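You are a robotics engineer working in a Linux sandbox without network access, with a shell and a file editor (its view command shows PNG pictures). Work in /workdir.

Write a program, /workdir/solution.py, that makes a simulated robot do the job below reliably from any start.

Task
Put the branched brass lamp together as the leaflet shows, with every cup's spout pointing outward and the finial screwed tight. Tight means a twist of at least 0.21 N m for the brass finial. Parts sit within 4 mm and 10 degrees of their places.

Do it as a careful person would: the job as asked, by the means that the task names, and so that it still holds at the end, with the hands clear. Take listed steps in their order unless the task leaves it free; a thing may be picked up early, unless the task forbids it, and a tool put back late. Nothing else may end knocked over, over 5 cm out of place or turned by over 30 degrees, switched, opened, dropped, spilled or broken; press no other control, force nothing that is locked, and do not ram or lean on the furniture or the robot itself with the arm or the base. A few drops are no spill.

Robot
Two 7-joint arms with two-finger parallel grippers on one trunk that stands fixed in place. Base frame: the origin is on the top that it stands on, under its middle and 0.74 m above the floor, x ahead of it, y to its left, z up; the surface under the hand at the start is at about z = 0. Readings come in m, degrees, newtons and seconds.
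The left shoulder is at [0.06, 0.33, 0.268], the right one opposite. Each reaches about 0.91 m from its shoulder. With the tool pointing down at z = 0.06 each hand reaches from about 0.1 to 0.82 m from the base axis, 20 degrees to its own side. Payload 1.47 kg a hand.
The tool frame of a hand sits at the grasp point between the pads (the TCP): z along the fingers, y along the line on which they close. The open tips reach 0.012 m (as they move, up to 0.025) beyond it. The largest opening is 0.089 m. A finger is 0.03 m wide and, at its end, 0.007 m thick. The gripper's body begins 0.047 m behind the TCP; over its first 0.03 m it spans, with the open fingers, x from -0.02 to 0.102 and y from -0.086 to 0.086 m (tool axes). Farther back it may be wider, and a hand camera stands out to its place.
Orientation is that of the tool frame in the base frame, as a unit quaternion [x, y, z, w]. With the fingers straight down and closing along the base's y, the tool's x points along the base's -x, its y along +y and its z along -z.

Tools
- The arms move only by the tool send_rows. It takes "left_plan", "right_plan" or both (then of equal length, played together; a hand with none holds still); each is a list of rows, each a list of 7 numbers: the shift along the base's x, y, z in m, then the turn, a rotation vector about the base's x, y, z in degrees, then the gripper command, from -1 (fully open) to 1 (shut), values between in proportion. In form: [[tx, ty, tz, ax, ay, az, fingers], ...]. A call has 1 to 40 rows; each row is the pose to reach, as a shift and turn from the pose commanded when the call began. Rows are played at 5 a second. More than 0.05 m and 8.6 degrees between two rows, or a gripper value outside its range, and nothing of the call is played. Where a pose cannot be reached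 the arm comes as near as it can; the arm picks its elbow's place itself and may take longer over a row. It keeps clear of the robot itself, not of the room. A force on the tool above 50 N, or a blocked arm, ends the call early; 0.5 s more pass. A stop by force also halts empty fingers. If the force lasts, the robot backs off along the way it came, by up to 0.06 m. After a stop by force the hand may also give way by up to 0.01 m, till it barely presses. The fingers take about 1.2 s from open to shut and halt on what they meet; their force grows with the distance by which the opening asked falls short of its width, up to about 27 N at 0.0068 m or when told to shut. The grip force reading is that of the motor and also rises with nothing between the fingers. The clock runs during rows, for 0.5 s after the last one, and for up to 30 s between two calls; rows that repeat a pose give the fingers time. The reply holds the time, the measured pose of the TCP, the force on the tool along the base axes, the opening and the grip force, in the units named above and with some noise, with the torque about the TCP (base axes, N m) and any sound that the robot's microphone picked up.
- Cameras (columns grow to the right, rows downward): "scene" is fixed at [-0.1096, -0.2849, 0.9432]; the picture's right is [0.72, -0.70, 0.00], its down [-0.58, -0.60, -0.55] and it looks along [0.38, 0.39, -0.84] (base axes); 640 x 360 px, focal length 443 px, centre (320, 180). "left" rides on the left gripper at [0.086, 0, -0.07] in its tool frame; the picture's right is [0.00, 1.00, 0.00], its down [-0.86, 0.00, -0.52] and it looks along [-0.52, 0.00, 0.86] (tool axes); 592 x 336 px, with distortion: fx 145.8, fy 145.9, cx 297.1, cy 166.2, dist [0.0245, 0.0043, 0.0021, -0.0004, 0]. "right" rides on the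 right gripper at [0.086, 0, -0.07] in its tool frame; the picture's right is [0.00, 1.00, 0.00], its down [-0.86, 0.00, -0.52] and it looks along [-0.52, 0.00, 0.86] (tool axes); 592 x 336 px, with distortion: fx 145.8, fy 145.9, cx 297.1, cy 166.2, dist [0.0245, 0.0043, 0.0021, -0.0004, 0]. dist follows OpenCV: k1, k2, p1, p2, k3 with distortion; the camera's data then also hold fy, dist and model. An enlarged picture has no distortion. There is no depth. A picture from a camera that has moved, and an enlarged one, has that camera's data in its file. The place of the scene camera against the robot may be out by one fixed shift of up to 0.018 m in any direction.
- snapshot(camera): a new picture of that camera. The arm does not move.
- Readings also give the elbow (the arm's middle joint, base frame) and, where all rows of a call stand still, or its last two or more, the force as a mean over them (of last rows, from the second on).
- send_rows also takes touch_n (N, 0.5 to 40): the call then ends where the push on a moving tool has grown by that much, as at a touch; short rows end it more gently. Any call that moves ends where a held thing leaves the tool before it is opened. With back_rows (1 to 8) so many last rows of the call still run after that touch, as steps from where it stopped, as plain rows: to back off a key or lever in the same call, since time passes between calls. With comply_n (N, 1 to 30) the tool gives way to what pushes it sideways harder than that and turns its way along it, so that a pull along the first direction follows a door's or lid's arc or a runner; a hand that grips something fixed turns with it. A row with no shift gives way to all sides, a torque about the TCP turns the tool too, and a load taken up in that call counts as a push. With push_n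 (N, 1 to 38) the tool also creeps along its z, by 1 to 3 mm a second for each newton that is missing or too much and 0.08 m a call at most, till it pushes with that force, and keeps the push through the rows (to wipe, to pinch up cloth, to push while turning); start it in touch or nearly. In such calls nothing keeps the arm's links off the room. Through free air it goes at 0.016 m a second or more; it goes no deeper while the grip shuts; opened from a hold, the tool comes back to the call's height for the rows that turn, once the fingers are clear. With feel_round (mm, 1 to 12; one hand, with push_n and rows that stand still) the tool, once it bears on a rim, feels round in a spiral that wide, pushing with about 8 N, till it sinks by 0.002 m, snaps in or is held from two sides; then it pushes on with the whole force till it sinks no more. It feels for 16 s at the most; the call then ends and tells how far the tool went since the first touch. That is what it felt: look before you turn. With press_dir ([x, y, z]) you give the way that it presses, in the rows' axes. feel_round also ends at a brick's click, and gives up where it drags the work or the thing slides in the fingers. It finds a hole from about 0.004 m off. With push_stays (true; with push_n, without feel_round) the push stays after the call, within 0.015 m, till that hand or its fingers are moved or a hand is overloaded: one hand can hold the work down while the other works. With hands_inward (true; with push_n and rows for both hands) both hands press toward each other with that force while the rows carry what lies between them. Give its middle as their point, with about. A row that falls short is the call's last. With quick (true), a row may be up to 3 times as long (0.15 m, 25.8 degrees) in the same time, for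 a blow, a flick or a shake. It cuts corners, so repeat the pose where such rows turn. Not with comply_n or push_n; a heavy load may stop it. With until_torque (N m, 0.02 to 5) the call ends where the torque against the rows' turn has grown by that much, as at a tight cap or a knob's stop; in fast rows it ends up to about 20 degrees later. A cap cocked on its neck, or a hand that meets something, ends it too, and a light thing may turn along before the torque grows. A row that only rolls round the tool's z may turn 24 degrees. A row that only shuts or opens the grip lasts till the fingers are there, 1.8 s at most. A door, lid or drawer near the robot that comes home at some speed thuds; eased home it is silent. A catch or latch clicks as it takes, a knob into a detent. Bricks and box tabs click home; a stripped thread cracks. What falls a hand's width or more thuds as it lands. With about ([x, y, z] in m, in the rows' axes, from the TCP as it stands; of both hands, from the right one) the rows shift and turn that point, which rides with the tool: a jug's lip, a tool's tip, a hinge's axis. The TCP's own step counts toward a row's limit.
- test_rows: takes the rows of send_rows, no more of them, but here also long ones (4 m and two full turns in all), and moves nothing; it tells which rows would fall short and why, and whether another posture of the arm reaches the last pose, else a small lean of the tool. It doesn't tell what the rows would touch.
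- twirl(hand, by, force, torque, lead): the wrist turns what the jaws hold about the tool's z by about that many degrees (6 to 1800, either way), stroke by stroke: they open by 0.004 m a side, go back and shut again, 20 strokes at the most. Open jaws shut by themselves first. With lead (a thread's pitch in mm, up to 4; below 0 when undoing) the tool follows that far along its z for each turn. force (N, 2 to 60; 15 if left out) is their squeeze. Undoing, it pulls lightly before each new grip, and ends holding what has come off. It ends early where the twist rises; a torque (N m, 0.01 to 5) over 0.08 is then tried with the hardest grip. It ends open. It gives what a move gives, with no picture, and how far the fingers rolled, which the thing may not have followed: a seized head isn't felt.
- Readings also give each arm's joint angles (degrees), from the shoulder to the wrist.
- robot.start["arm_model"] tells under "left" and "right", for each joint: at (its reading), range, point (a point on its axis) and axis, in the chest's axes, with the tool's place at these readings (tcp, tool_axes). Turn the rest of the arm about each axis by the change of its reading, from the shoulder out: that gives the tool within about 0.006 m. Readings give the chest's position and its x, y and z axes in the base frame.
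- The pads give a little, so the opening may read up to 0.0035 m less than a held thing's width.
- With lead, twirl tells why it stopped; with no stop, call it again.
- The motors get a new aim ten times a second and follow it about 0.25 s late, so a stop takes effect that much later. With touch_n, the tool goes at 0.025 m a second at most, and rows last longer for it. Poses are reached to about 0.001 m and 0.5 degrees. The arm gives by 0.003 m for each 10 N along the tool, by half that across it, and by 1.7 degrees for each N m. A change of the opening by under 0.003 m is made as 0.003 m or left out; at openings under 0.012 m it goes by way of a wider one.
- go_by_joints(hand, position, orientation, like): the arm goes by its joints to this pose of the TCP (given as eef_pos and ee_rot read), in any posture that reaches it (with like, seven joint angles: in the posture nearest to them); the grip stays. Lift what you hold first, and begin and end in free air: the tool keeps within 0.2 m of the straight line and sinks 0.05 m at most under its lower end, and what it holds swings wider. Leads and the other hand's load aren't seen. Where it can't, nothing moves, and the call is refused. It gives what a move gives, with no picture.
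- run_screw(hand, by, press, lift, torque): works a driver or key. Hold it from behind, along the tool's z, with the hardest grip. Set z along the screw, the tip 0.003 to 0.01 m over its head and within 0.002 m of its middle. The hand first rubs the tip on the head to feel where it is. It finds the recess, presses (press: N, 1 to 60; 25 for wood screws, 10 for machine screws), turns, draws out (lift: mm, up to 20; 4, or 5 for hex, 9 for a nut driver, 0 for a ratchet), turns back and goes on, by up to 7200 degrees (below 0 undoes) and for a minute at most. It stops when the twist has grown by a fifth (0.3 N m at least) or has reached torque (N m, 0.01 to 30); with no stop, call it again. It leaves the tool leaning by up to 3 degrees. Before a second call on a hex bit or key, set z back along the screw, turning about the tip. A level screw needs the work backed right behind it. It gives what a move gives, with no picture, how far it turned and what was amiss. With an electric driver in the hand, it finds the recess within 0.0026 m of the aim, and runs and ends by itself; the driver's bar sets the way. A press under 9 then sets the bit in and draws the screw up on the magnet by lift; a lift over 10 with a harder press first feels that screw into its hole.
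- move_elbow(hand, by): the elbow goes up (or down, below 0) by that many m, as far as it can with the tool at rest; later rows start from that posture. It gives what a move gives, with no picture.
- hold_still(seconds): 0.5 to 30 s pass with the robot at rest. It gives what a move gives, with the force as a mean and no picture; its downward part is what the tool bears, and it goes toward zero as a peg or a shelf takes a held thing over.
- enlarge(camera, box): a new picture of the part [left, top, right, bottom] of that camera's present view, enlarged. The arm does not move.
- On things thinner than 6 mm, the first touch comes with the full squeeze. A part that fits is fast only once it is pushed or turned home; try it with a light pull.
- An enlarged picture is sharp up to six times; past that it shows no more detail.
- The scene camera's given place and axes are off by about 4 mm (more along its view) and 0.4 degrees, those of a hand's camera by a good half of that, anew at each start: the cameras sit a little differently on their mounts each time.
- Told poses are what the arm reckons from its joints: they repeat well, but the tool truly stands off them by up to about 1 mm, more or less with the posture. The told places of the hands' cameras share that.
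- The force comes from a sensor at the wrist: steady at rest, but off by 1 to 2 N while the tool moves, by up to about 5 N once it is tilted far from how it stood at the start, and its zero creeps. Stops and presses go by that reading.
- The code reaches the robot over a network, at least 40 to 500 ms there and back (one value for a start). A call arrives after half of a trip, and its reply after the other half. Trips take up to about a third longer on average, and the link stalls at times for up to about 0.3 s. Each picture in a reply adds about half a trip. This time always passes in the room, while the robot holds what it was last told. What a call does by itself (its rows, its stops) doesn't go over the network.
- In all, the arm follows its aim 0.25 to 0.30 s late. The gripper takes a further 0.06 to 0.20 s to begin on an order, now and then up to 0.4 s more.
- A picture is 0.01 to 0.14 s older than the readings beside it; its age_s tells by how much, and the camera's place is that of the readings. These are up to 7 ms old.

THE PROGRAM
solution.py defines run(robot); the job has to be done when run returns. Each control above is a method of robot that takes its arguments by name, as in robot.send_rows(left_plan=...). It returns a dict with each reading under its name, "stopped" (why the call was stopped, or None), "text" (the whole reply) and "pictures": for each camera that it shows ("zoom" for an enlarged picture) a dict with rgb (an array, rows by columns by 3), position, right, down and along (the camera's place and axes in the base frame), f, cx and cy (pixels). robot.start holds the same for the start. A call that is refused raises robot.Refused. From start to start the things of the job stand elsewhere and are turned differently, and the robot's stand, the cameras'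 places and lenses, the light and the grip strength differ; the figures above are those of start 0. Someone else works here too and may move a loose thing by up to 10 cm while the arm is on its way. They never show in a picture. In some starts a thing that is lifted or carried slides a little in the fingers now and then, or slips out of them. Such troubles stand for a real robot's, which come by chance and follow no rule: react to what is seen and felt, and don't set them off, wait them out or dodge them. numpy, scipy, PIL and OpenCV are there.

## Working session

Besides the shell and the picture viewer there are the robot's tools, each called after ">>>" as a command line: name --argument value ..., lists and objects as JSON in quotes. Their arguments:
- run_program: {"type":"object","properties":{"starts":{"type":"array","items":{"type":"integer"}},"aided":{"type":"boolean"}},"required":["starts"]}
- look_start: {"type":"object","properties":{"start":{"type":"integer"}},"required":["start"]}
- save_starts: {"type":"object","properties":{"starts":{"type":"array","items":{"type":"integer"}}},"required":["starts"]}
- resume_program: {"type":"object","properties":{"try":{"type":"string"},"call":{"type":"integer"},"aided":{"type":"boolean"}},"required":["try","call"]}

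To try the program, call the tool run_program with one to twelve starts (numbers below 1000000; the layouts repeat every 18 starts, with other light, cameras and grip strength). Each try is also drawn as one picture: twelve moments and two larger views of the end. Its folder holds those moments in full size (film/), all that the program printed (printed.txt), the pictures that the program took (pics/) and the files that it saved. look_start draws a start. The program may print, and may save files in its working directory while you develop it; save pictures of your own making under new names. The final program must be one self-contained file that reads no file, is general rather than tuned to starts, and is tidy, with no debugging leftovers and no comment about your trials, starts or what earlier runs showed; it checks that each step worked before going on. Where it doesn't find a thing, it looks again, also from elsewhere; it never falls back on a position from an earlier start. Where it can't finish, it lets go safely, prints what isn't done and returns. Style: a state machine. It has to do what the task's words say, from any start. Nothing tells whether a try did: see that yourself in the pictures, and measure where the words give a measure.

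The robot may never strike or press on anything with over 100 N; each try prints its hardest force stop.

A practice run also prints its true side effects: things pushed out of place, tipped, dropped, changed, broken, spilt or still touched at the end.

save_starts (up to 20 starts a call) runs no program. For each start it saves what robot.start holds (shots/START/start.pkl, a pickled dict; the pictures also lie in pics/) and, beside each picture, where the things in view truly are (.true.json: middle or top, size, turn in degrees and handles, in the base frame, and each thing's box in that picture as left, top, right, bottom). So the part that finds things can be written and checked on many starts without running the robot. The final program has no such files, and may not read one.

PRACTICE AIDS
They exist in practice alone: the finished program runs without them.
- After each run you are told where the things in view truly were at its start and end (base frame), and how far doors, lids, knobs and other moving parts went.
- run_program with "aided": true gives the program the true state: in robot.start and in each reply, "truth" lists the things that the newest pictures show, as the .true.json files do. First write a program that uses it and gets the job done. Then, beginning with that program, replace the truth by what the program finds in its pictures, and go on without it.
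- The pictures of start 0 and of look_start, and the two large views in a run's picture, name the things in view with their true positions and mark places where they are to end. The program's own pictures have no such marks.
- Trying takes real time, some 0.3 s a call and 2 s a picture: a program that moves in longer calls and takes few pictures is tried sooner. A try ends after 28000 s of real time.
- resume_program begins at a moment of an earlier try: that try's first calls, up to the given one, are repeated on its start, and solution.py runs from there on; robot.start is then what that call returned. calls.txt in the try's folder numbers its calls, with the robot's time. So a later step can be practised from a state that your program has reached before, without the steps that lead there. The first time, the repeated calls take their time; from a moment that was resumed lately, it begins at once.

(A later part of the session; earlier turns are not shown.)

```bash
cd /workdir && ls && wc -l src/*.py && cat build.sh && cat exp/log.py exp/state.py
```

```text
build.sh
dev.py
devu.py
ed.py
exp
log.txt
m0.png
m1.png
m2.png
mont.py
o1.txt
o2.txt
pics
runs
shots
solution.py
src
src_013
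src_016
src_017
start0
t1.py
t10.py
t11.py
t12.py
t13.py
t14.py
t15.py
t16.py
t17.py
t18.py
t19.py
t2.py
t20.py
t21.py
t22.py
t23.py
t24.py
t25.py
t26.py
t27.py
t3.py
t4.py
t5.py
t6.py
t7.py
t8.py
t9.py
   94 src/10_geometry.py
   96 src/20_mesh.py
  174 src/30_parts.py
  215 src/40_vision.py
  195 src/45_finding.py
   56 src/50_kinematics.py
  233 src/60_hand.py
  211 src/65_space.py
  190 src/70_table.py
   83 src/75_arms.py
  452 src/80_job.py
 1999 total
#!/bin/bash
cd /workdir
if [ $# -eq 0 ]; then cat src/[0-9]*.py | grep -v 'TRACE(' > solution.py; else cat src/[0-9]*.py exp/state.py exp/log.py "$@" > solution.py; fi
python3 -c "import ast;ast.parse(open('solution.py').read())"


import builtins, pickle, time
np.set_printoptions(precision=4, suppress=True, linewidth=200)
_LOG = open('log.txt', 'w')
_VIEWS, _LINK, _STATES, _CALLS = [], [], [], [0]
STOP = lambda job, state: False
def log(*a): builtins.print(('%6.1f #%d' % (_LINK[0].readings['time'], _CALLS[0])) if _LINK else '', *a, file=_LOG, flush=True)
def print(*a): log('PRINT', *a); builtins.print(*a)
def mm(v): return np.round(np.asarray(v) * 1e3, 1)
def rv(R): return np.round(Rotation.from_matrix(R).as_rotvec(degrees=True), 1)
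_call = Link.__call__; _LAST = ['left']
def _logged_call(self, control, **k):
    if not _LINK: _LINK.append(self)
    _CALLS[0] += 1
    r = _call(self, control, **k)
    h = k.get('hand') or ('left' if 'left_plan' in k else 'right' if 'right_plan' in k else _LAST[0]); _LAST[0] = h
    if r.get('stopped') or 'push_n' in k or control in ('twirl', 'hold_still') or 'sound' in r:
        log('   call', control, {a: b for a, b in k.items() if 'plan' not in a and a not in ('like', 'position', 'orientation')}, mm(r[h + '_eef_pos']), 'F', r[h + '_ft_force'], 'M', r[h + '_moment'], 'w', r[h + '_width'],
            '|', (r.get('stopped') or '').replace('the force on the tool changed by as much as was asked', 'TOUCH').split('; the commanded')[0].replace('stopped in ', '').replace(' (left hand)', '').replace(' (right hand)', ''),
            {a: b for a, b in r.items() if not a.startswith(('left', 'right', 'chest', 'stopped')) and a not in ('text', 'stopped', 'time', 'pictures', 'truth')} or '')
    return r
Link.__call__ = _logged_call
_look = Hand.look
def _logged_look(self, points, *a, **k):
    v = _look(self, points, *a, **k)
    n = len(_VIEWS); v.number = n
    cv2.imwrite('v%03d.png' % n, v.rgb[:, :, ::-1])
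    _VIEWS.append(dict(f=v.f, centre=v.centre, tool=(v.tool.p, v.tool.R), mount=(self.mount.p, self.mount.R), hand=self.name, width=self.width,
                       held=self.held and (self.held.kind.name, _P(self.grasp)), fits=[],
                       time=self.link.readings['time'], truth=self.link.readings.get('truth'), joints=self.joints))
    return v
Hand.look = _logged_look
class _Stop(Exception): pass
_CPU = [time.process_time()]
def TRACE(what, *a):
    if what == 'state':
        job, state = a
        if not _STATES: pickle.dump({k: v for k, v in job.hand.link.readings.items()}, open('start.pkl', 'wb'))
        _STATES.append((_CALLS[0], dump_state(job, state.__name__)))
        pickle.dump(_STATES, open('states.pkl', 'wb')); pickle.dump(_VIEWS, open('views.pkl', 'wb'))
        extra = ''
        if state.__name__ in ('pick', 'thread', 'plug') and job.stance:
            s = job.stance; extra = 'price %.1f lean %.0f az %.0f q %s' % (s.price, np.degrees(np.arcsin(-s.pose.R[2, 0])), s.pose.yaw, np.round(s.joints))
        if state.__name__ == 'pick': extra += ' at %s tilt %.0f hold %d' % (mm(job.thing.middle), job.thing.pose.tilt, job.thing.kind.holds.index(s.hold))
        log('STATE', state.__name__, job.hand.name, job.thing and job.thing.kind.name, len(job.table.lamp), 'cpu %.1f' % (time.process_time() - _CPU[0]), extra); _CPU[0] = time.process_time()
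        if STOP(job, state.__name__): raise _Stop
    elif what == 'measure':
        thing, views, r = a
        for v in views: _VIEWS[v.number]['fits'].append((_NAMES[thing.kind], _P(r.pose)))
        m = thing.kind.shape.middle
        log('   fit', thing.kind.name, [v.number for v in views], 'found %.2f n %d' % (r.found, r.count), mm(r.pose(m)), 'moved', mm(r.pose(m) - thing.pose(m)), rv(r.pose.R @ thing.pose.R.T))
    elif what == 'regard':
        h, v, r = a
        _VIEWS[v.number]['fits'].append((h.held.kind.name, _P(r.pose)))
        g = v.tool.inv() * r.pose; k = h.held.kind
        log('   regard', k.name, v.number, 'found %.2f n %d' % (r.found, r.count), 'grip', mm(g(h.hold.point)), 'moved', mm(g(h.hold.point) - h.grasp(h.hold.point)), rv(g.R @ h.grasp.R.T), 'w', mm(h.width))
    elif what == 'find':
        best = max(a[1], default=(0, ''))
        if best[0] > 0.6: log('   find %.2f' % a[0], best, mm(a[2].middle), 'tilt %.0f yaw %.0f' % (a[2].pose.tilt, a[2].pose.yaw))
    elif what in ('entry', 'round', 'seated'):
        job, place, short = a; h = job.hand
        log('  ', what, 'off', mm(h.load.p - place.p), rv(h.load.R @ place.R.T), 'short', mm(short), 'F', h.read('ft_force'), 'M', h.read('moment'))
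    else: log('  ', what, *a)
_run = run
RESUME = None
def run(robot):
    try:
        if RESUME:
            import base64
            calls, start, state = pickle.loads(base64.b64decode(RESUME))
            class R:
                def __getattr__(self, k): return getattr(robot, k)
            r = R(); r.start = {**start, **{k: v for k, v in robot.start.items() if k != 'pictures'}}
            _CALLS[0] = calls
            job = Job(r); job.run(load_state(job, state))
        else: _run(robot)
    except _Stop: pass
    finally: pickle.dump(_VIEWS, open('views.pkl', 'wb'))


KINDS = {k.name: k for k in [FOOT, *LEAFLET_ORDER, HOLDER, LEAFLET, WALL, POST, PEDESTAL, ROD_TIP]}
KINDS.update({'tray0': TRAYS[0], 'tray1': TRAYS[1]})
_NAMES = {v: k for k, v in KINDS.items()}
def _P(p): return None if p is None else (p.p.tolist(), p.R.tolist())
_HOLDS = [h for k in dict.fromkeys(LEAFLET_ORDER) for h in k.holds]
def _H(h): return h and _HOLDS.index(h)
def dump_state(job, state):
    T = job.table
    every = list(dict.fromkeys(T.things + [t for t in [job.thing] + [h.held for h in job.arms.hands] if t]))
    ix = lambda t: None if t is None else every.index(t)
    plain = lambda o: {k: v for k, v in vars(o).items() if isinstance(v, (int, float, bool, str))}
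    return dict(state=state, every=[(_NAMES[t.kind], _P(t.pose)) for t in every], things=[ix(t) for t in T.things], lamp=[ix(t) for t in T.lamp],
                thing=ix(job.thing), hand=job.arms.hands.index(job.hand), job=plain(job),
                stance=job.stance and (_P(job.stance.pose), job.stance.joints.tolist(), float(job.stance.price), _H(job.stance.hold)),
                hands=[dict(mount=_P(h.mount), bias=h.bias.tolist(), opening=h.opening, held=ix(h.held), grasp=_P(h.grasp), hold=_H(h.hold), joints=h.joints.tolist()) for h in job.arms.hands])
def load_state(job, d):
    every = [Thing(KINDS[k], Pose(*p)) for k, p in d['every']]
    at = lambda i: None if i is None else every[i]
    job.table.things = [every[i] for i in d['things'] if every[i].kind is not HOLDER]; job.table.lamp = [every[i] for i in d['lamp']]
    job.thing = at(d['thing']); job.hand = job.arms.hands[d['hand']]; vars(job).update(d['job'])
    job.stance = d['stance'] and Stance(Pose(*d['stance'][0]), np.array(d['stance'][1]), d['stance'][2], 0)
    if job.stance and len(d['stance']) > 3 and d['stance'][3] is not None: job.stance.hold = _HOLDS[d['stance'][3]]
    for h, e in zip(job.arms.hands, d['hands']):
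        h.hold = _HOLDS[e['hold']] if e.get('hold') is not None else (every[e['held']].kind.holds[0] if e['held'] is not None else None)
        h.mount = Pose(*e['mount']); h.bias = np.array(e['bias']); h.opening = e['opening']; h.held = at(e['held']); h.grasp = e['grasp'] and Pose(*e['grasp'])
    return getattr(job, d['state'])
```

```bash
cd /workdir && cat src/80*.py
```

```text
# ---------------------------------------------------------------- the job

HOVER = 0.06
TIGHT = 0.3
PATIENCE = 40


def around(thing, margin=0.01):
    """The corners of a box round a thing."""
    points = thing.kind.shape.points
    return thing.pose(corners(*np.c_[points.min(0) - margin, points.max(0) + margin]))


class Job:
    """The state machine: each state is a method that returns the next state, or None at the end.

    prepare -> survey -> choose -> pick -> carry -> thread or plug -> let_go or screw -> choose ... -> survey
    A part that cannot be fitted as it is held goes by set_down, and one that offers no grip by push.
    Every Trouble leads to recover; when the patience is used up, the job ends with what is done.
    """

    def __init__(self, robot):
        self.arms = Arms(Link(robot))
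        self.table = self.arms.table
        self.hand = self.arms.hands[0]
        self.thing = None
        self.stance = None
        self.tight = False
        self.inspected = False
        self.most_fitted = 0
        self.patience, self.troubles, self.surveys = PATIENCE, 0, 0

    @property
    def to_do(self):
        return lacking(LEAFLET_ORDER, self.table.lamp)

    def run(self, state):
        while state and self.patience > 0:
            TRACE('state', self, state)
            try:
                state = state()
            except Trouble as trouble:
                print(f'{state.__name__}: {trouble}')
                self.troubles += 1
                self.patience -= 2
                state = self.recover
        self.finish()

    def take_on(self, thing):
        """Count a part as fitted; a lamp that has grown renews the patience."""
        self.table.lamp.append(thing)
        self.inspected = False
        if len(self.table.lamp) > self.most_fitted:
            self.most_fitted = len(self.table.lamp)
            self.patience, self.troubles, self.surveys = PATIENCE, 0, 0
            for hand in self.arms.hands:
                hand.failed = []

    # ------------------------------------------------------------ looking

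    def prepare(self):
        """Lift both hands clear, take them to their sides and calibrate their cameras."""
        for hand in self.arms.hands:
            hand.glide(hand.pose.shifted(0.06 * UP))
            hand.glide(Pose([min(hand.pose.p[0], 0.5), hand.pose.p[1], 0.39], hand.pose.R))
        for hand in sorted(self.arms.hands, key=lambda hand: -hand.side * hand.pose.p[1]):
            for y, azimuth in [(0.55, 165), (0.45, 120), (0.5, 0)]:
                self.arms.travel(hand, Pose([0.36, y * hand.side, 0.4], facing(azimuth * hand.side)))
                if hand.calibrate():
                    break
        return self.survey

    def survey(self):
        """Look over the whole table, make sure of what is known and find what is missing."""
        table = self.table
        zones = [self.arms.photograph(hand, self.surveys) for hand in (self.hand, self.arms.other(self.hand))]
        views = zones[0][0] + zones[1][0]
        self.surveys += 1
        self.patience -= 2
        if not table.of(LEAFLET):
            leaflet = find_leaflet([zone[0][-1] for zone in zones])
            table.things += [leaflet, Thing(WALL, leaflet.pose)]
        trays = [tray for zone in zones for tray in find_trays(*zone)]
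        if len(trays) >= len(table.of(*TRAYS)):
            table.things = [thing for thing in table.things if thing.kind not in TRAYS] + trays
        for thing in table.loose(*LEAFLET_ORDER):
            if not table.refit(showing(views, thing), thing):
                table.forget(thing)
        if not table.follow_lamp(zones, views):
            print('survey: the foot of the lamp is not in sight')
            return self.survey
        table.check_lamp(views)
        known = table.of(LEAFLET, FOOT, *LEAFLET_ORDER)
        for thing in find_parts(zones, lacking(LEAFLET_ORDER, known + [self.hand.held] * bool(self.hand.held)), known):
            table.things.append(thing)
            if thing.pose.tilt > 10:
                table.refit(showing(views, thing), thing)
        for thing in table.loose(*LEAFLET_ORDER):
            table.ground(thing)
        self.inspected = True
        return self.carry if self.hand.held else self.choose

    # ------------------------------------------------------------ taking a part

    def in_lamp(self, hand, thing):
        """Like upright and lying: the places that a part may be put at, and how far the hand may lean on it."""
        return self.table.places(thing.kind), thing.kind.lean

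    def upright(self, hand, thing):
        return self.table.spots(self.arms.space(hand, thing), thing, turn(EY, 6.5 * (thing.kind is ARM))), 60

    def lying(self, hand, thing):
        space, roll = self.arms.space(hand, thing), 15 * round(heading(thing.pose.R[2]) / 15)
        rests = [turn(EY, -90) @ turn(UP, spin) for spin in ((0, -30, 30) if thing.kind is CUP else [-roll])]
        if thing.kind is ARM:
            rests = [turn(EY, -5.2) @ turn(EX, side) for side in (-90, 90)]
        return [place for R in rests
                for place in open_to_slanted_grip(space, thing.kind, self.table.spots(space, thing, R))], 180

    def as_it_lies(self, hand, thing):
        return self.table.spots(self.arms.space(hand, thing), thing, thing.pose.R), 180

    def options(self, wanted):
        """What to take next and where to put it, best first; what is in the way of the wanted parts is moved."""
        wanted.sort(key=lambda thing: (thing is not self.thing) * np.linalg.norm(thing.middle - self.table.foot.middle))
        covered = [thing for thing in wanted if self.table.covered(thing)]
        aims = [self.in_lamp, self.upright, self.lying, self.as_it_lies]
        yield from [(thing, aim) for aim in aims for thing in wanted if thing not in covered]
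        yield from [(thing, aim) for thing in self.table.neighbours(wanted) for aim in aims[1:]]
        yield from [(thing, aim) for aim in aims for thing in covered]

    def best_plan(self, thing, aim=None):
        """Settle on the hand and stance to take a thing for an aim, or without one to push it, if there are any."""
        bound = np.inf
        for hand in sorted(self.arms.hands, key=lambda hand: -hand.side * thing.middle[1]):
            extra = 0.3 * (hand is not self.hand) + 6 * max(-hand.side * thing.middle[1], 0)
            if extra < bound:
                plan, target = (plan_picking, aim(hand, thing)) if aim else (plan_pushing, ())
                stance = plan(self.arms.space(hand), self.arms.space(hand, thing), thing, *target, bound - extra)
                if stance:
                    bound, choice = stance.price + extra, (hand, thing, stance)
        if bound < np.inf:
            self.hand, self.thing, self.stance = choice
        return bound < np.inf

    def choose(self):
        """Decide which part comes next, which hand takes it and how."""
        if not self.to_do:
            return self.reach_finial if not self.tight else self.survey if not self.inspected else None
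        self.patience -= 1
        wanted = self.table.loose(self.to_do[0])
        if not wanted:
            print(f'choose: no {self.to_do[0].name} is in sight')
            return self.survey
        if any(self.best_plan(thing, aim) for thing, aim in self.options(wanted)):
            return self.pick
        if any(self.best_plan(thing) for thing in wanted):
            return self.push
        raise Trouble(f'no way was found to take the {self.to_do[0].name}')

    def pick(self):
        """Make sure of the part from close by, grip it and lift it."""
        hand, thing, table = self.hand, self.thing, self.table
        kind, hold, lift = thing.kind, self.stance.hold, HOVER * way_up(self.stance.pose)
        grip = thing.pose.inv() * self.stance.pose
        hand.hold = hold
        hand.set_jaws(hold.width + JAW_ROOM)
        self.arms.send(hand, self.stance.pose.shifted(lift), self.stance.joints)
        view = hand.look(around(thing, 0.03))
        if not table.refit([view], thing):
            print(f'pick: the {kind.name} is not where it was')
            hand.failed.append(self.stance.pose)
            table.forget(thing)
            return self.survey
        for other in table.loose(*TRAYS, *LEAFLET_ORDER):
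            if other is not thing and np.linalg.norm(other.middle - thing.middle) < other.kind.shape.radius + 0.07:
                table.refit([view], other, loosely=False)
        table.ground(thing)
        pose = thing.pose * grip
        price = self.arms.space(hand).crowding(pose, self.stance.joints, hold.width + JAW_ROOM, 0.0002)
        if price == np.inf or pose.degrees_to(self.stance.pose) > 10:
            return self.choose
        hand.glide(pose.shifted(0.75 * lift))
        if hand.feel(pose, 4) > 0.002:
            raise Trouble(f'the hand met something on its way to the {kind.name}')
        hand.set_jaws(0)
        if abs(hand.width - hold.width + 0.001) > 0.003:
            raise Trouble(f'the fingers missed the {kind.name}')
        grasp = hand.pose.inv() * thing.pose
        hand.held, hand.grasp = thing, grasp.shifted(-grasp(hold.point)[1] * EY)
        table.forget(thing)
        hand.glide(hand.pose.shifted(lift), 0.012)
        hand.regard(hand.look(around(Thing(kind, hand.load))))
        return self.carry

    def carry(self):
        """Take the held part over the lamp, if it is the next one and can be fitted as it is held."""
        hand, kind = self.hand, self.hand.held.kind
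        places = self.table.places(kind) if self.to_do[:1] == [kind] else []
        self.stance = plan_placing(self.arms.space(hand), hand.hold, hand.grasp, places, kind.lean + 6, least=0.0004)
        if not self.stance:
            return self.set_down
        lowest = (self.stance.pose * hand.grasp)(kind.shape.points)[:, 2].min()
        self.arms.send(hand, self.stance.pose.shifted((ROD_TOP + 0.025 - lowest) * UP), self.stance.joints)
        return self.thread if kind.seat else self.plug

    # ------------------------------------------------------------ fitting it

    def strayed(self):
        """Whether the held part has moved so far in the fingers that the way to put it down has to be planned anew."""
        planned, needed = self.stance.pose, self.hand.bringing(self.stance.place)
        strayed = np.linalg.norm(needed.p - planned.p) > 0.004 or needed.degrees_to(planned) > 6
        self.patience -= strayed
        return strayed

    def lose_lamp(self):
        print('the lamp is not where it was')
        self.hand.failed.append(self.stance.pose)
        return self.survey

    def thread(self):
        """Find the tip of the rod from two sides and lower the held part over it."""
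        hand, kind, over = self.hand, self.hand.held.kind, self.hand.pose
        tip = Thing(ROD_TIP, self.table.foot.pose)
        views = []
        for side in (-1, 1):
            hand.glide(over.shifted(level(over.R @ [-0.03, 0.045 * side, 0])))
            views.append(hand.look(np.vstack([around(tip), around(Thing(kind, hand.load))]), 3))
            hand.regard(views[-1])
        if self.strayed():
            return self.carry
        if kind is FINIAL and np.linalg.norm(hand.grasp(np.outer([0, 0.03], UP))[:, :2], axis=1).max() > 0.0018:
            return self.set_down
        result = self.table.measure(views, tip, spread([0.004, 0.004, 0.001], [0.1, 0.1, 0]), tries=100, slack=0)
        if result.found < 0.65:
            return self.lose_lamp()
        self.table.move_lamp(result.pose(ROD_TOP * UP))
        place = Pose(self.table.seats(kind)[0].p, turn(UP, hand.load.yaw))
        self.enter(place.shifted((ROD_TOP - kind.seat) * UP))
        if kind is FINIAL:
            self.thing.pose, hand.held = hand.load, None
            self.table.things.append(self.thing)
            self.take_on(self.thing)
            self.tight = False
            return self.screw
        self.seat(place)
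        return self.let_go

    def plug(self):
        """Find the hole in the hub or the socket of the arm, and lower the held part into it."""
        hand, kind, table = self.hand, self.hand.held.kind, self.table
        place = self.stance.place
        support = min(table.fitted(HUB if kind is ARM else ARM), key=lambda part: np.linalg.norm(part.middle - place.p))
        seat = support.pose.inv() * place
        view = hand.look(around(table.foot, 0.03))
        result = table.measure([view], table.foot, spread([0.003, 0.003, 0.0005], [0.1, 0.1, 0]))
        if result.found < 0.55:
            return self.lose_lamp()
        table.move_lamp(result.pose.p)
        views = []
        for height in (0.06, 0.028 if kind is ARM else 0.04):
            hand.glide(hand.bringing((support.pose * seat).shifted(height * UP)))
            views.append(hand.look(np.vstack([around(support), around(Thing(kind, hand.load))]), 3))
            hand.regard(views[-1])
            if self.strayed():
                return self.carry
            doubt = spread([0.0015, 0.0015, 0.001], [0.2, 0.2, 4] if kind is ARM else [2, 2, 3])
            result = table.measure(views, support, doubt)
            if result.found < 0.55:
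                return self.lose_lamp()
            if kind is ARM:
                table.move_hub(result.pose)
            support.pose = result.pose
        place = support.pose * seat
        place = Pose(place.p, turn(UP, place.yaw))
        self.enter(place.shifted((0.015 if kind is ARM else 0.014) * UP))
        self.seat(place)
        return self.let_go

    def enter(self, mouth):
        """Lower the held part past the pose at which it meets its mate, and feel for the way in if it catches."""
        hand = self.hand
        depth, enough = (0.006, 0.0015) if hand.held.kind is FINIAL else (0.008, 0.006)
        hand.glide(hand.bringing(mouth.shifted(0.012 * UP)))
        hand.glide(hand.bringing(mouth.shifted(0.004 * UP)))
        short = hand.feel(hand.bringing(mouth.shifted(-depth * UP)), 2.5, 0.002)
        TRACE('entry', self, mouth, short)
        if depth - short < enough:
            hand.follow([hand.pose] * 2, push_n=8, feel_round=3, press_dir=[0, 0, -1])
            TRACE('round', self, mouth, short)
            if hand.load.p[2] > mouth.p[2] - 0.001:
                raise Trouble(f'the {hand.held.kind.name} does not go in')

    def seat(self, place):
        """Lower the held part until it is borne, which has to be at its place."""
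        hand, kind = self.hand, self.hand.held.kind
        for height, newtons, step in [(0.006, 8, 0.005), (-0.0015, 3, 0.002), (0.001, 9, 0.002)]:
            above = hand.load.p[2] - place.p[2] - height
            if above > 0.0015:
                hand.feel(hand.pose.shifted(-above * UP), newtons, step)
        TRACE('seated', self, place, 0)
        if hand.load.p[2] > place.p[2] + 0.0025:
            hand.regard(hand.look(around(Thing(kind, hand.load)), 3))
        if hand.load.p[2] > place.p[2] + 0.0035:
            raise Trouble(f'the {kind.name} does not come to rest at its place')
        hand.held.pose = place

    def leave(self):
        """Release the held part and back away; returns whether it is then seen where it was left."""
        hand, thing = self.hand, self.hand.held
        hand.release()
        self.table.things.append(thing)
        hand.glide(hand.pose.shifted(HOVER * way_up(hand.pose)), 0.012)
        if self.table.refit([hand.look(around(thing), 3)], thing):
            return True
        print(f'the {thing.kind.name} is not where it was put')
        self.table.forget(thing)
        return False

    def let_go(self):
        """Release the fitted part and see that it sits right; if not, it will be gripped anew."""
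        if not self.leave():
            return self.survey
        if self.table.sits_right(self.thing.kind, self.thing.pose):
            self.take_on(self.thing)
        else:
            print(f'let_go: the {self.thing.kind.name} sits askew')
        return self.choose

    def screw(self):
        """Turn the finial down its thread, until it is at its seat and a new grip turns it no further."""
        hand, finial = self.hand, self.table.fitted(FINIAL)[0]
        self.patience -= 1
        firm, turned = hand.twirl(1080, TIGHT)
        finial.pose = Pose([*finial.pose.p[:2], hand.load.p[2]])
        if not self.table.refit([hand.look(around(finial), 3)], finial):
            raise Trouble('the finial is not seen on the rod')
        if firm and turned < 15 and finial.pose.p[2] < FINIAL.seat + 0.003:
            self.tight = True
            hand.glide(hand.pose.shifted(0.075 * UP), 0.012)
            return self.choose
        if firm and turned < 15:
            print('screw: the finial binds above its seat')
            hand.twirl(-360, 2 * TIGHT)
        elif abs(finial.pose.p[2] - hand.load.p[2]) > 0.003:
            hand.glide(hand.pose.shifted((finial.pose.p[2] - hand.load.p[2]) * UP))
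        return self.screw

    def reach_finial(self):
        """Bring the open fingers round a finial that is on the rod but not yet tight."""
        hand, finial = self.hand, self.table.fitted(FINIAL)[0]
        hand.hold = FINIAL.holds[0]
        hand.grasp = Grip(hand.hold, 0, 1, 0, 0).pose.inv()
        hand.set_jaws(hand.hold.width + JAW_ROOM)
        self.arms.send(hand, hand.bringing(Pose(finial.pose.p + 0.07 * UP)))
        if not self.table.refit([hand.look(around(finial), 3)], finial):
            raise Trouble('the finial is not seen on the rod')
        if hand.feel(hand.bringing(Pose(finial.pose.p)), 4) > 0.002:
            raise Trouble('the hand met something on its way to the finial')
        return self.screw

    # ------------------------------------------------------------ other ways out

    def push(self):
        """Push a part that offers no grip to where it has more room."""
        hand, start, end = self.hand, self.stance.pose, self.stance.place
        hand.hold = None
        hand.set_jaws(0)
        self.arms.send(hand, start.shifted(HOVER * way_up(start)), self.stance.joints)
        if hand.feel(start, 4) < 0.004:
            hand.feel(end, 5)
        hand.failed.append(start)
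        hand.feel(Pose([*start.p[:2], hand.pose.p[2]], start.R), 5)
        self.get_clear()
        return self.survey

    def rests(self):
        """Lists of places for the held part, best first; the last ones are to topple from, as upright as can be."""
        hand, thing = self.hand, self.hand.held
        thing.pose, space = hand.load, self.arms.space(hand)
        yield from (aim(hand, thing)[0] for aim in (self.upright, self.lying))
        tools = [turn(towards(way), lean) @ facing(0) for way in range(0, 360, 45) for lean in (20, 35, 50)]
        for R in sorted((tool @ hand.grasp.R for tool in [*tools, facing(0), hand.pose.R]), key=lambda R: -R[2, 2]):
            yield self.table.spots(space, thing, R)

    def plan_setting_down(self):
        hand, space = self.hand, self.arms.space(self.hand)
        for places in self.rests():
            stance = plan_placing(space, hand.hold, hand.grasp, places, 180)
            if stance:
                return stance
        raise Trouble(f'there is no free spot for the {hand.held.kind.name}')

    def set_down(self):
        """Put the held part on a free spot, from where it can be gripped anew."""
        hand = self.hand
        for _ in range(3):
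            self.stance = self.plan_setting_down()
            self.arms.send(hand, self.stance.pose.shifted(0.05 * UP), self.stance.joints)
            seen = hand.find_load()
            if not self.strayed():
                break
        else:
            raise Trouble(f'the {hand.held.kind.name} keeps moving in the fingers')
        if seen:
            hand.glide(hand.bringing(self.stance.place.shifted(0.01 * UP)))
        hand.feel(hand.bringing(self.stance.place.shifted(-0.004 * UP)), 1.5, 0.002)
        hand.held.pose = hand.load
        return self.choose if self.leave() else self.survey

    def get_clear(self):
        """Let things settle, open the fingers unless they hold a part, and back away gently."""
        hand = self.hand
        hand.link('hold_still', seconds=1)
        if hand.empty:
            hand.held = None
        if not hand.held and hand.hold:
            hand.set_jaws(max(hand.width, hand.hold.width) + JAW_ROOM)
        if hand.pose.p[2] < 0.33:
            hand.feel(hand.pose.shifted(HOVER * way_up(hand.pose)), 10)

    def recover(self):
        """Get clear after a trouble and try again, each time going further back."""
        hand = self.hand
        if self.stance:
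            hand.failed.append(self.stance.pose)
        self.get_clear()
        if not hand.held:
            return self.survey
        if not hand.find_load():
            return self.set_down
        return [self.set_down, self.carry, self.survey][self.troubles % 3]

    def finish(self):
        """Put down what is still held, take the hands clear and tell what is not done."""
        try:
            if self.patience <= 0:
                self.get_clear()
            if self.hand.held:
                self.set_down()
            for hand in (self.hand, self.arms.other(self.hand)):
                self.arms.park(hand)
        except Trouble as trouble:
            print(f'finish: {trouble}')
        undone = [f'{self.to_do.count(kind)} x {kind.name} not fitted' for kind in dict.fromkeys(self.to_do)]
        undone += ['finial not screwed tight'] * (not self.tight)
        print('Not done: ' + ', '.join(undone) if undone else 'The lamp is put together and its finial is tight.')


def run(robot):
    job = Job(robot)
    job.run(job.prepare)
```

```bash
cd /workdir && cp -r src src_020 && cat src/60*.py src/30*.py
```

```text
# ---------------------------------------------------------------- the robot

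WIDEST = 0.089
JAW_ROOM = 0.011
PICTURE = np.array([592, 336])


class Trouble(Exception):
    """A step did not work out."""


def facing(azimuth, tilt=0.0):
    """Tool axes pointing down, the camera toward an azimuth; a positive tilt lowers the camera."""
    return turn(UP, azimuth) @ turn(EY, tilt) @ np.diag([1.0, -1, -1])


def between(start, goal, count):
    """Poses along the straight way to a goal."""
    spin = Rotation.from_matrix(goal.R @ start.R.T).as_rotvec()
    return [Pose(start.p + t * (goal.p - start.p), Rotation.from_rotvec(t * spin).as_matrix() @ start.R)
            for t in np.arange(1, count + 1) / count]


class Link:
    """Calls the robot and keeps its newest readings."""

    def __init__(self, robot):
        self.robot = robot
        self.readings = dict(robot.start)

    def __call__(self, control, **arguments):
        try:
            reply = getattr(self.robot, control)(**arguments)
        except self.robot.Refused as refusal:
            raise Trouble(f'{control} was refused: {refusal}') from None
        self.readings.update(reply)
        return reply


class Hand:
    """One arm with its gripper and camera."""

    def __init__(self, link, name):
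        self.link, self.name = link, name
        self.side = 1 if name == 'left' else -1
        start = link.readings
        chest = Pose(start['chest position'], square(np.transpose(start['chest axes'])))
        self.chain = Chain(start['arm_model'][name], chest)
        self.optics = start['pictures'][name]
        self.mount = MOUNT
        self.bias = np.zeros(3)
        self.opening = WIDEST
        self.held = None
        self.hold = None
        self.grasp = None
        self.failed = []

    def read(self, what):
        return np.array(self.link.readings[f'{self.name}_{what}'], float)

    @property
    def pose(self):
        return Pose(self.read('eef_pos') + self.bias, Rotation.from_quat(self.read('ee_rot')).as_matrix())

    @property
    def joints(self):
        return self.read('joint angles')

    @property
    def width(self):
        return float(self.read('width'))

    @property
    def empty(self):
        return self.width < 0.003

    def rows(self, poses, start):
        jaws = float(np.clip(1 - 2 * self.opening / WIDEST, -1, 1))
        return {f'{self.name}_plan': [
            [*(pose.p - start.p).tolist(),
             *Rotation.from_matrix(pose.R @ start.R.T).as_rotvec(degrees=True).tolist(), jaws] for pose in poses]}

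    def order(self, control, **arguments):
        """Give an order that moves the hand; returns why the robot stopped, if it did."""
        stopped = self.link(control, **arguments)['stopped']
        if self.held and (self.empty or 'left the tool' in (stopped or '')):
            raise Trouble(f'the {self.held.kind.name} slipped')
        return stopped

    def follow(self, poses, **options):
        start = self.pose
        for k in range(0, len(poses), 40):
            stopped = self.order('send_rows', **self.rows(poses[k:k + 40], start), **options)
            if stopped:
                return stopped
            start = poses[k:k + 40][-1]
        return None

    def line(self, goal, step):
        start = self.pose
        return between(start, goal, int(max(np.linalg.norm(goal.p - start.p) / step, start.degrees_to(goal) / 8)) + 1)

    def approach(self, goal, step=0.03):
        """Go straight toward a pose through free air; returns whether the arm could reach it."""
        stopped = self.follow(self.line(goal, step) + [goal])
        if stopped:
            raise Trouble(f'the {self.name} arm was stopped: {stopped}')
        return np.linalg.norm(self.pose.p - goal.p) < 0.01

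    def glide(self, goal, step=0.03):
        if not self.approach(goal, step):
            raise Trouble(f'the {self.name} hand fell short of its goal')

    def feel(self, goal, newtons, step=0.005):
        """Go straight toward a pose until something keeps pushing back; returns how far short the hand is."""
        way, short = unit(goal.p - self.pose.p), np.linalg.norm(goal.p - self.pose.p)
        for _ in range(5):
            stopped = self.follow(self.line(goal, step) + [goal], touch_n=newtons)
            before, short = short, float((goal.p - self.pose.p) @ way)
            if not stopped or short < 0.0005 or before - short < 0.001:
                break
        return short

    def swing_to(self, joints):
        """Go to a posture by the joints, in pieces short enough to keep to the expected way."""
        start = self.joints
        count = int(np.abs(joints - start)[:6].max() / 50) + 1
        for piece in np.linspace(start, joints, count + 1)[1:]:
            p, R = self.chain.forward(piece)[:2]
            stopped = self.order('go_by_joints', hand=self.name, position=p[0].tolist(), like=piece.tolist(),
                                 orientation=Rotation.from_matrix(R[0]).as_quat().tolist())
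            if stopped:
                raise Trouble(f'the {self.name} arm was stopped: {stopped}')

    def twirl(self, degrees, torque):
        """Turn what is between the fingers along its thread; returns whether the torque was reached, and the turn."""
        reply = self.link('twirl', hand=self.name, by=degrees, force=20, torque=torque,
                          lead=float(np.copysign(THREAD_PITCH, degrees)))
        self.opening = self.width
        return 'rose to the torque' in (reply['stopped'] or ''), abs(reply.get('fingers rolled', 0))

    def set_jaws(self, opening):
        self.opening = min(opening, WIDEST)
        self.follow([self.pose])

    def release(self):
        """Open the fingers clear of what they hold."""
        self.held = None
        self.set_jaws(self.hold.width + JAW_ROOM)

    def calibrate(self):
        """Find where the camera sits on the hand, from how it sees the fingers."""
        view = self.look(self.pose(corners((-0.018, 0.018), (-0.06, 0.06), (-0.03, 0.015))))
        view.fingers = []
        doubt = spread([0.003, 0.003, 0.005], [0.1, 0.1, 0.3], view.camera.R)
        result = fit([view], fingers(self.width), view.tool, doubt, tries=100)
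        if result.found > 0.45:
            self.mount = result.pose.inv() * view.camera
        return result.found > 0.45

    def match(self, view, guess, slide, degrees):
        """Fit the held part to a view; it may have slid and turned only as the pads allow."""
        across, along, view.load = view.tool.R[:, 1], guess.R @ self.hold.axes[:, 2], []
        axes = square(np.c_[np.cross(across, along), across, along])
        return fit([view], self.held.kind.shape, guess,
                   spread([slide, 0.0005, slide], [degrees / 4, degrees, degrees], axes))

    def regard(self, view):
        """Measure from a view how the held part lies in the fingers, however it has slid or swivelled."""
        part, kind = view.tool * self.grasp, self.held.kind
        slid = [part.shifted(-slide * UP) for slide in (-0.004, 0, 0.004, 0.008, 0.012)]
        swivelled = [guess.turned(turn(view.tool.R[:, 1], lean) @ turn(part.R[:, 2], spin), guess(self.hold.point))
                     for guess in slid[1::2] for lean in (0, -20, 20, -45, 45)
                     for spin in {ARM: (0, -20, 20, -40, 40), CUP: spins(CUP)}.get(kind, [0])]
        result = self.match(view, part, 0.001, 1.5)
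        for guesses, good in [(slid, 0.88), (swivelled, 0.86)]:
            if result.found < good:
                rough = best_fit(self.match(view, guess, 0.003, 6) for guess in guesses)
                result = best_fit([result, self.match(view, rough.pose, 0.002, 3)])
        TRACE('regard', self, view, result)
        if result.found < 0.65:
            raise Trouble(f'the {kind.name} is not seen in the fingers')
        self.grasp = view.tool.inv() * result.pose
        view.load = [(kind.shape, result.pose)]

    def find_load(self):
        """Look widely round the fingers for the held part; returns whether it is seen."""
        try:
            self.regard(self.look(self.pose(corners((-0.06, 0.06), (-0.1, 0.1), (-0.02, 0.09))), 2.5))
        except Trouble:
            return False
        return True

    @property
    def load(self):
        """The pose of the held part."""
        return self.pose * self.grasp

    def bringing(self, pose):
        """The tool pose that brings the held part to a pose."""
        return pose * self.grasp.inv()

    def balls(self, joints):
        """The middles of balls that cover the arm from its elbow on, for each posture."""
        points = self.chain.forward(joints)[2]
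        forearm = [points[:, 3] + t * (points[:, 4] - points[:, 3]) for t in np.linspace(0, 1, 7)]
        return np.stack(forearm + [points[:, 6]], 1)

    def look(self, points, least=2.0):
        """A picture of the points, enlarged at least so many times and pieced together if need be."""
        q = (self.pose * MOUNT).inv()(points)
        middle = np.array([self.optics['cx'], self.optics['cy']])
        pixels = np.clip(self.optics['f'] * q[:, :2] / np.maximum(q[:, 2:], 0.02) + middle, 0, PICTURE)
        low, high = pixels.min(0), pixels.max(0)
        overlap = 5
        counts = np.maximum(np.ceil((high - low - overlap) / (PICTURE / least - overlap)), 1).astype(int)
        size = PICTURE * max((((high - low - overlap) / counts + overlap) / PICTURE).max(), 1 / 6)
        span = np.minimum(counts * (size - overlap) + overlap, PICTURE)
        corner = np.clip((low + high - span) / 2, 0, PICTURE - span)
        tiles = []
        for place in np.ndindex(*counts):
            at = corner + (span - size) * place / np.maximum(counts - 1, 1)
            box = np.clip([at, at + size], 0, PICTURE).ravel().tolist()
            tiles.append(self.link('enlarge', camera=self.name, box=box)['pictures']['zoom'])
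        told = Pose(tiles[0]['position'], square(np.transpose([tiles[0][k] for k in ('right', 'down', 'along')])))
        tool = told * MOUNT.inv()
        self.bias = tool.p - self.read('eef_pos')
        view = View(*stitch(tiles), tool, self.mount, self.width)
        if self.held:
            view.load = [(self.held.kind.shape, tool * self.grasp)]
        return view


# ---------------------------------------------------------------- the gripper and the things, in mm

MOUNT = Pose([0.086, 0, -0.07], turn(EY, -31.17) @ turn(UP, 90))


def tip_reach(width):
    """How far the fingertips stand beyond the TCP at an opening."""
    return float(np.interp(width / MM, [0, 15, 30, 45, 60, 75, 88.8], [24.6, 25.1, 24.8, 23.4, 21, 17.1, 12.2])) * MM


def rounded(x, y, corner):
    """The outline of a rectangle with rounded corners."""
    centres = [(x[1] - corner, y[1] - corner), (x[0] + corner, y[1] - corner),
               (x[0] + corner, y[0] + corner), (x[1] - corner, y[0] + corner)]
    return [(u + corner * np.cos(a), v + corner * np.sin(a))
            for k, (u, v) in enumerate(centres) for a in np.radians(90 * k + np.array([0, 30, 60, 90]))]


def fingers(width):
    tip = tip_reach(width) / MM
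    pieces = []
    for side in (-1, 1):
        for half, z, y, corner in [(14.7, (tip - 44.8, tip - 1.4), (0, 2.2), 2.7),
                                   (15, (tip - 46, tip + 0.1), (2.2, 7.35), 2.15),
                                   (8.2, (tip - 50, tip - 10), (7.35, 13.7), 3.2)]:
            pieces.append(loft([[(u, side * (width / MM / 2 + face), v) for u, v in rounded((-half, half), z, corner)]
                                for face in y]))
    return Shape(pieces, crease=120)


def hand_boxes(width):
    """Boxes round the hand, in its tool frame: four for the fingers, then the rest."""
    tip, gap = tip_reach(width) / MM, width / MM / 2
    wide = max(63, gap + 42)
    boxes = [((-x, x), sorted((side * (gap + y[0]), side * (gap + y[1]))), z) for x, y, z in
             [(15, (0, 7.4), (tip - 46, tip)), (8.2, (7.4, 13.7), (tip - 46, tip - 10)),
              (14, (0, 22), (tip - 52, tip - 36))] for side in (-1, 1)]
    boxes += [((-20, 20), (-wide, wide), (-80, min(tip - 50, -47))), ((-30, 30), (-50, 50), (-80, -47)),
              ((-20, 20), (gap + 14, wide), (-50, tip - 50)), ((-20, 20), (-wide, -gap - 14), (-50, tip - 50)),
              ((-45, 45), (-63, 63), (-170, -80)), ((-57, -30), (-19, 19), (-120, -79)),
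              ((76, 111), (-13, 13), (-100, -64)), ((35, 90), (-13, 13), (-130, -84))]
    return np.array(boxes) * MM


def bored(profile, n=40):
    """A turned part with a bore for the rod, chamfered below."""
    return lathe([(4.55, 1.2), (5.75, 0), *profile, (4.55, profile[-1][1]), (4.55, 1.3)], n)


def spout(a, r, z):
    return 9.8 * np.exp(-np.abs(wrap(np.degrees(a))) / 14.65) * np.clip((z - 16.7) / 15.6, 0, 1) ** 1.26 * (r > 12)


def dish_points(a, r, z):
    return 8.2 * np.exp(-np.abs((np.degrees(a) + 36) % 72 - 36) / 6.4) * np.clip((z - 5) / 9.2, 0, 1) * (r > 30)


def rod(start):
    return lathe([(3.8, z) for z in np.linspace(start, 235.1, 5)] + [(2.65, 236)], 24)


def tray(side, holders):
    """A tray with two bars on one side and round holders for the cups."""
    rings = [[(x, y, z) for x, y in rounded((d - 135, 135 - d), (d - 145, 145 - d), 16 - d)]
             for d, z in [(1, 0), (0, 12), (3, 12), (4, 4)]]
    return Shape([loft(rings), box((-105, 35), sorted((14 * side, 36 * side)), (4, 25.5)),
                  box((-105, 35), sorted((80 * side, 96 * side)), (4, 17.5)),
                  *[lathe([(16, 4), (16, 19)], 24, at) for at in holders]])


class Hold:
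    """Where a part can be gripped: a point (x, z), the width there and how far the fingertips go past it.

    The part is round about its z there, unless across gives the direction in which the fingers have to close.
    spins are the turns of the hand about that z, each with a price.
    """

    def __init__(self, x, z, width, depth, across=EY, spins=None):
        self.point, self.width, self.depth = np.array([x, 0, z]) * MM, width * MM, depth * MM
        self.axes = swing(EY, across)
        self.spins = spins or dict.fromkeys(range(0, 360, 15), 0)


class Kind:
    """A sort of thing.

    symmetry: how often it looks alike in a turn (0: round); seat: its height on the rod;
    lean: how many degrees the hand may lean while it fits the part.
    """

    def __init__(self, name, shape, symmetry=0, seat=None, holds=(), lean=55, spacing=0.003):
        self.name, self.shape, self.symmetry = name, shape, symmetry
        self.seat, self.holds, self.lean = seat, holds, lean
        self.cloud = shape.cloud(spacing)


ROD_TOP = 0.236
THREAD_PITCH = 1.25
TRAY_FLOOR = 0.004
HOLES = [Pose(20 * MM * (towards(a) + UP), turn(UP, a)) for a in range(0, 360, 60)]
HOLE_RIM = 4.2 * MM * np.array([(1, 1, 0), (-1, 1, 0), (-1, -1, 0), (1, -1, 0)])
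SOCKET = Pose(np.array([75.9, 0, 17]) * MM)
MAKESHIFT = {0: 3, 180: 3}

FOOT = Kind('foot', Shape([lathe([(73.6, 0), (73.6, 5.2), (70.7, 7.6), (65.5, 8.3), (63.6, 12.8), (55.9, 14.8),
                                  (27.8, 23.4), (19.9, 32.4), (21.2, 34.5), (19, 40)], 72), rod(39)]), spacing=0.004)
THICK_STEM = Kind('thick stem', Shape([bored([(18, 0), (17.7, 4.1), (12.2, 7.4), (12.5, 9.3), (20.7, 17), (20.7, 28.9),
                                              (12, 38.3), (11.6, 41.5), (16.8, 45.8), (17.1, 50)])]),
                  seat=0.040, holds=[Hold(0, 23, 41.4, 10)])
HUB = Kind('hub', Shape([bored([(26, 0), (29, 3), (29, 19.4), (28.4, 20)], 48)], [h(HOLE_RIM) / MM for h in HOLES]),
           symmetry=6, seat=0.090, holds=[Hold(0, 11.5, 58, 6)])
SLIM_STEM = Kind('slim stem', Shape([bored([(12.3, 0), (12.4, 5.8), (8.9, 10.1), (10.3, 31.7), (15.7, 41.4),
                                            (15.6, 52.2), (10.5, 56.5), (11, 60)])]),
                 seat=0.110, holds=[Hold(0, 47, 31.4, 11)])
ARM = Kind('arm', Shape([sweep([(0.4, 4), (1.1, 11.3), (2, 15.7), (3.5, 18.5), (6, 21), (14.1, 24.7), (17.8, 25.4),
                                (21.7, 24.8), (25.6, 23.2), (28.8, 20), (35.6, 8.3), (38, 4.4), (41.7, 1.5),
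                                (45.1, -0.2), (65, -4.3), (68, -4.5), (70.9, -3.3), (73.6, -0.8), (74.9, 3.3),
                                (75.8, 12.3)]),
                         sweep([(0, -15), (0, 0.5)], 3.87, 3.9, 0.5), box((-4.1, 7.9), (-4.5, 4.5), (0, 4.5)),
                         lathe([(6.2, 12), (11.4, 17.2), (11.4, 30.9), (9.45, 30.9), (9.45, 17)], 32, (75.9, 0))],
                        crease=60),
           symmetry=1, lean=25, spacing=0.0025,
           holds=[Hold(75.9, 24, 22.8, 9, spins={side + off: abs(off) / 20 for side in (90, 270)
                                                 for off in (-30, -15, -5, 0, 5, 15, 30)}),
                  Hold(30, 17, 7.7, 10, spins=MAKESHIFT),
                  Hold(33.5, 11.6, 10.7, 4, across=(0.79, 0, 0.62), spins=MAKESHIFT),
                  Hold(1.9, -2, 12, 3.5, across=EX, spins=MAKESHIFT),
                  Hold(72, 11.2, 39.4, 3, across=UP, spins=MAKESHIFT)])
CUP = Kind('cup', Shape([lathe([(7, 0), (8, 1), (8, 16.7), (19.2, 21.9), (20.7, 25.9), (20.7, 32.3), (18.7, 32.3),
                                (18.2, 25.9), (10, 21.9)], 72, bulge=spout)]),
           symmetry=1, holds=[Hold(0, 29, 41.4, 9), Hold(0, 7, 16, 6)], lean=25)
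RING = Kind('ring', Shape([bored([(11.4, 0), (20.6, 2.8), (20.5, 11.3), (10.4, 14)])]),
            seat=0.170, holds=[Hold(0, 7, 41, 5.5)])
DISH = Kind('dish', Shape([lathe([(4.55, 1.2), (5.75, 0), (20, 0), (42, 5), (48.3, 14.2), (46.1, 14.2), (40, 6),
                                  (12.25, 4), (12.25, 24), (4.55, 24), (4.55, 1.3)], 90, bulge=dish_points)]),
            symmetry=5, seat=0.184, holds=[Hold(0, 15, 24.5, 7)])
BEAD = Kind('bead', Shape([bored([(10, 0), (14.2, 3.4), (14.2, 12.7), (10.2, 16)])]),
            seat=0.208, holds=[Hold(0, 8, 28.4, 5.5)])
FINIAL = Kind('finial', Shape([lathe([(4.55, 10), (4.55, 1.2), (5.75, 0), (11.1, 0), (11, 5), (16, 11.2),
                                      (15.9, 23.5), (7.1, 34.4), (8.9, 40.7), (1.5, 63.3)])], crease=35),
              seat=0.224, holds=[Hold(0, 17, 32, 9), Hold(0, 23, 32, 6, spins=MAKESHIFT)], lean=1)
LEAFLET_ORDER = [THICK_STEM, HUB, SLIM_STEM, *6 * [ARM], *6 * [CUP], RING, DISH, BEAD, FINIAL]

ROD_TIP = Kind('tip of the rod', Shape([rod(205)]))
TRAYS = [Kind('tray', tray(1, [(-94.3, -108), (-94.3, -35), (-27.4, -40)])),
         Kind('tray', tray(-1, [(-94.3, 108), (-94.3, 35), (-27.4, 70)]))]
HOLDER = Kind('cup holder', Shape([lathe([(16, 0), (16, 15)])]))
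LEAFLET = Kind('leaflet', Shape([loft([[(0, y, 3), (149, y, 261), (195, y, 0)] for y in (-210, 210)])]), spacing=0.008)
WALL = Kind('wall', Shape([box((195, 200), (-900, 900), (0, 700))]), spacing=0.025)
POST = Kind('post', Shape([lathe([(50, 0), (50, 110)]),
                           loft([[(x + dx, y, z) for x, y in rounded((-25, 25), (-25, 25), 20)]
                                 for dx, z in [(0, 110), (-180, 800)]])]), spacing=0.008)
PEDESTAL = Kind('pedestal', Shape([lathe([(64, 0), (64, 12), (48, 16), (50, 180), (50, 320)])]), spacing=0.006)
SHOULDER = Kind('shoulder', Shape([loft([[(x, y, z) for x, y in rounded((-135, 135), (-75, 75), 60)]
                                         for z in (170, 430)])]), spacing=0.008)


class Thing:
    def __init__(self, kind, pose):
        self.kind, self.pose = kind, pose

    @property
    def middle(self):
        return self.pose(self.kind.shape.middle)

    @property
    def body(self):
        return self.kind.shape, self.pose

    @property
    def points(self):
        return self.pose(self.kind.cloud)
```

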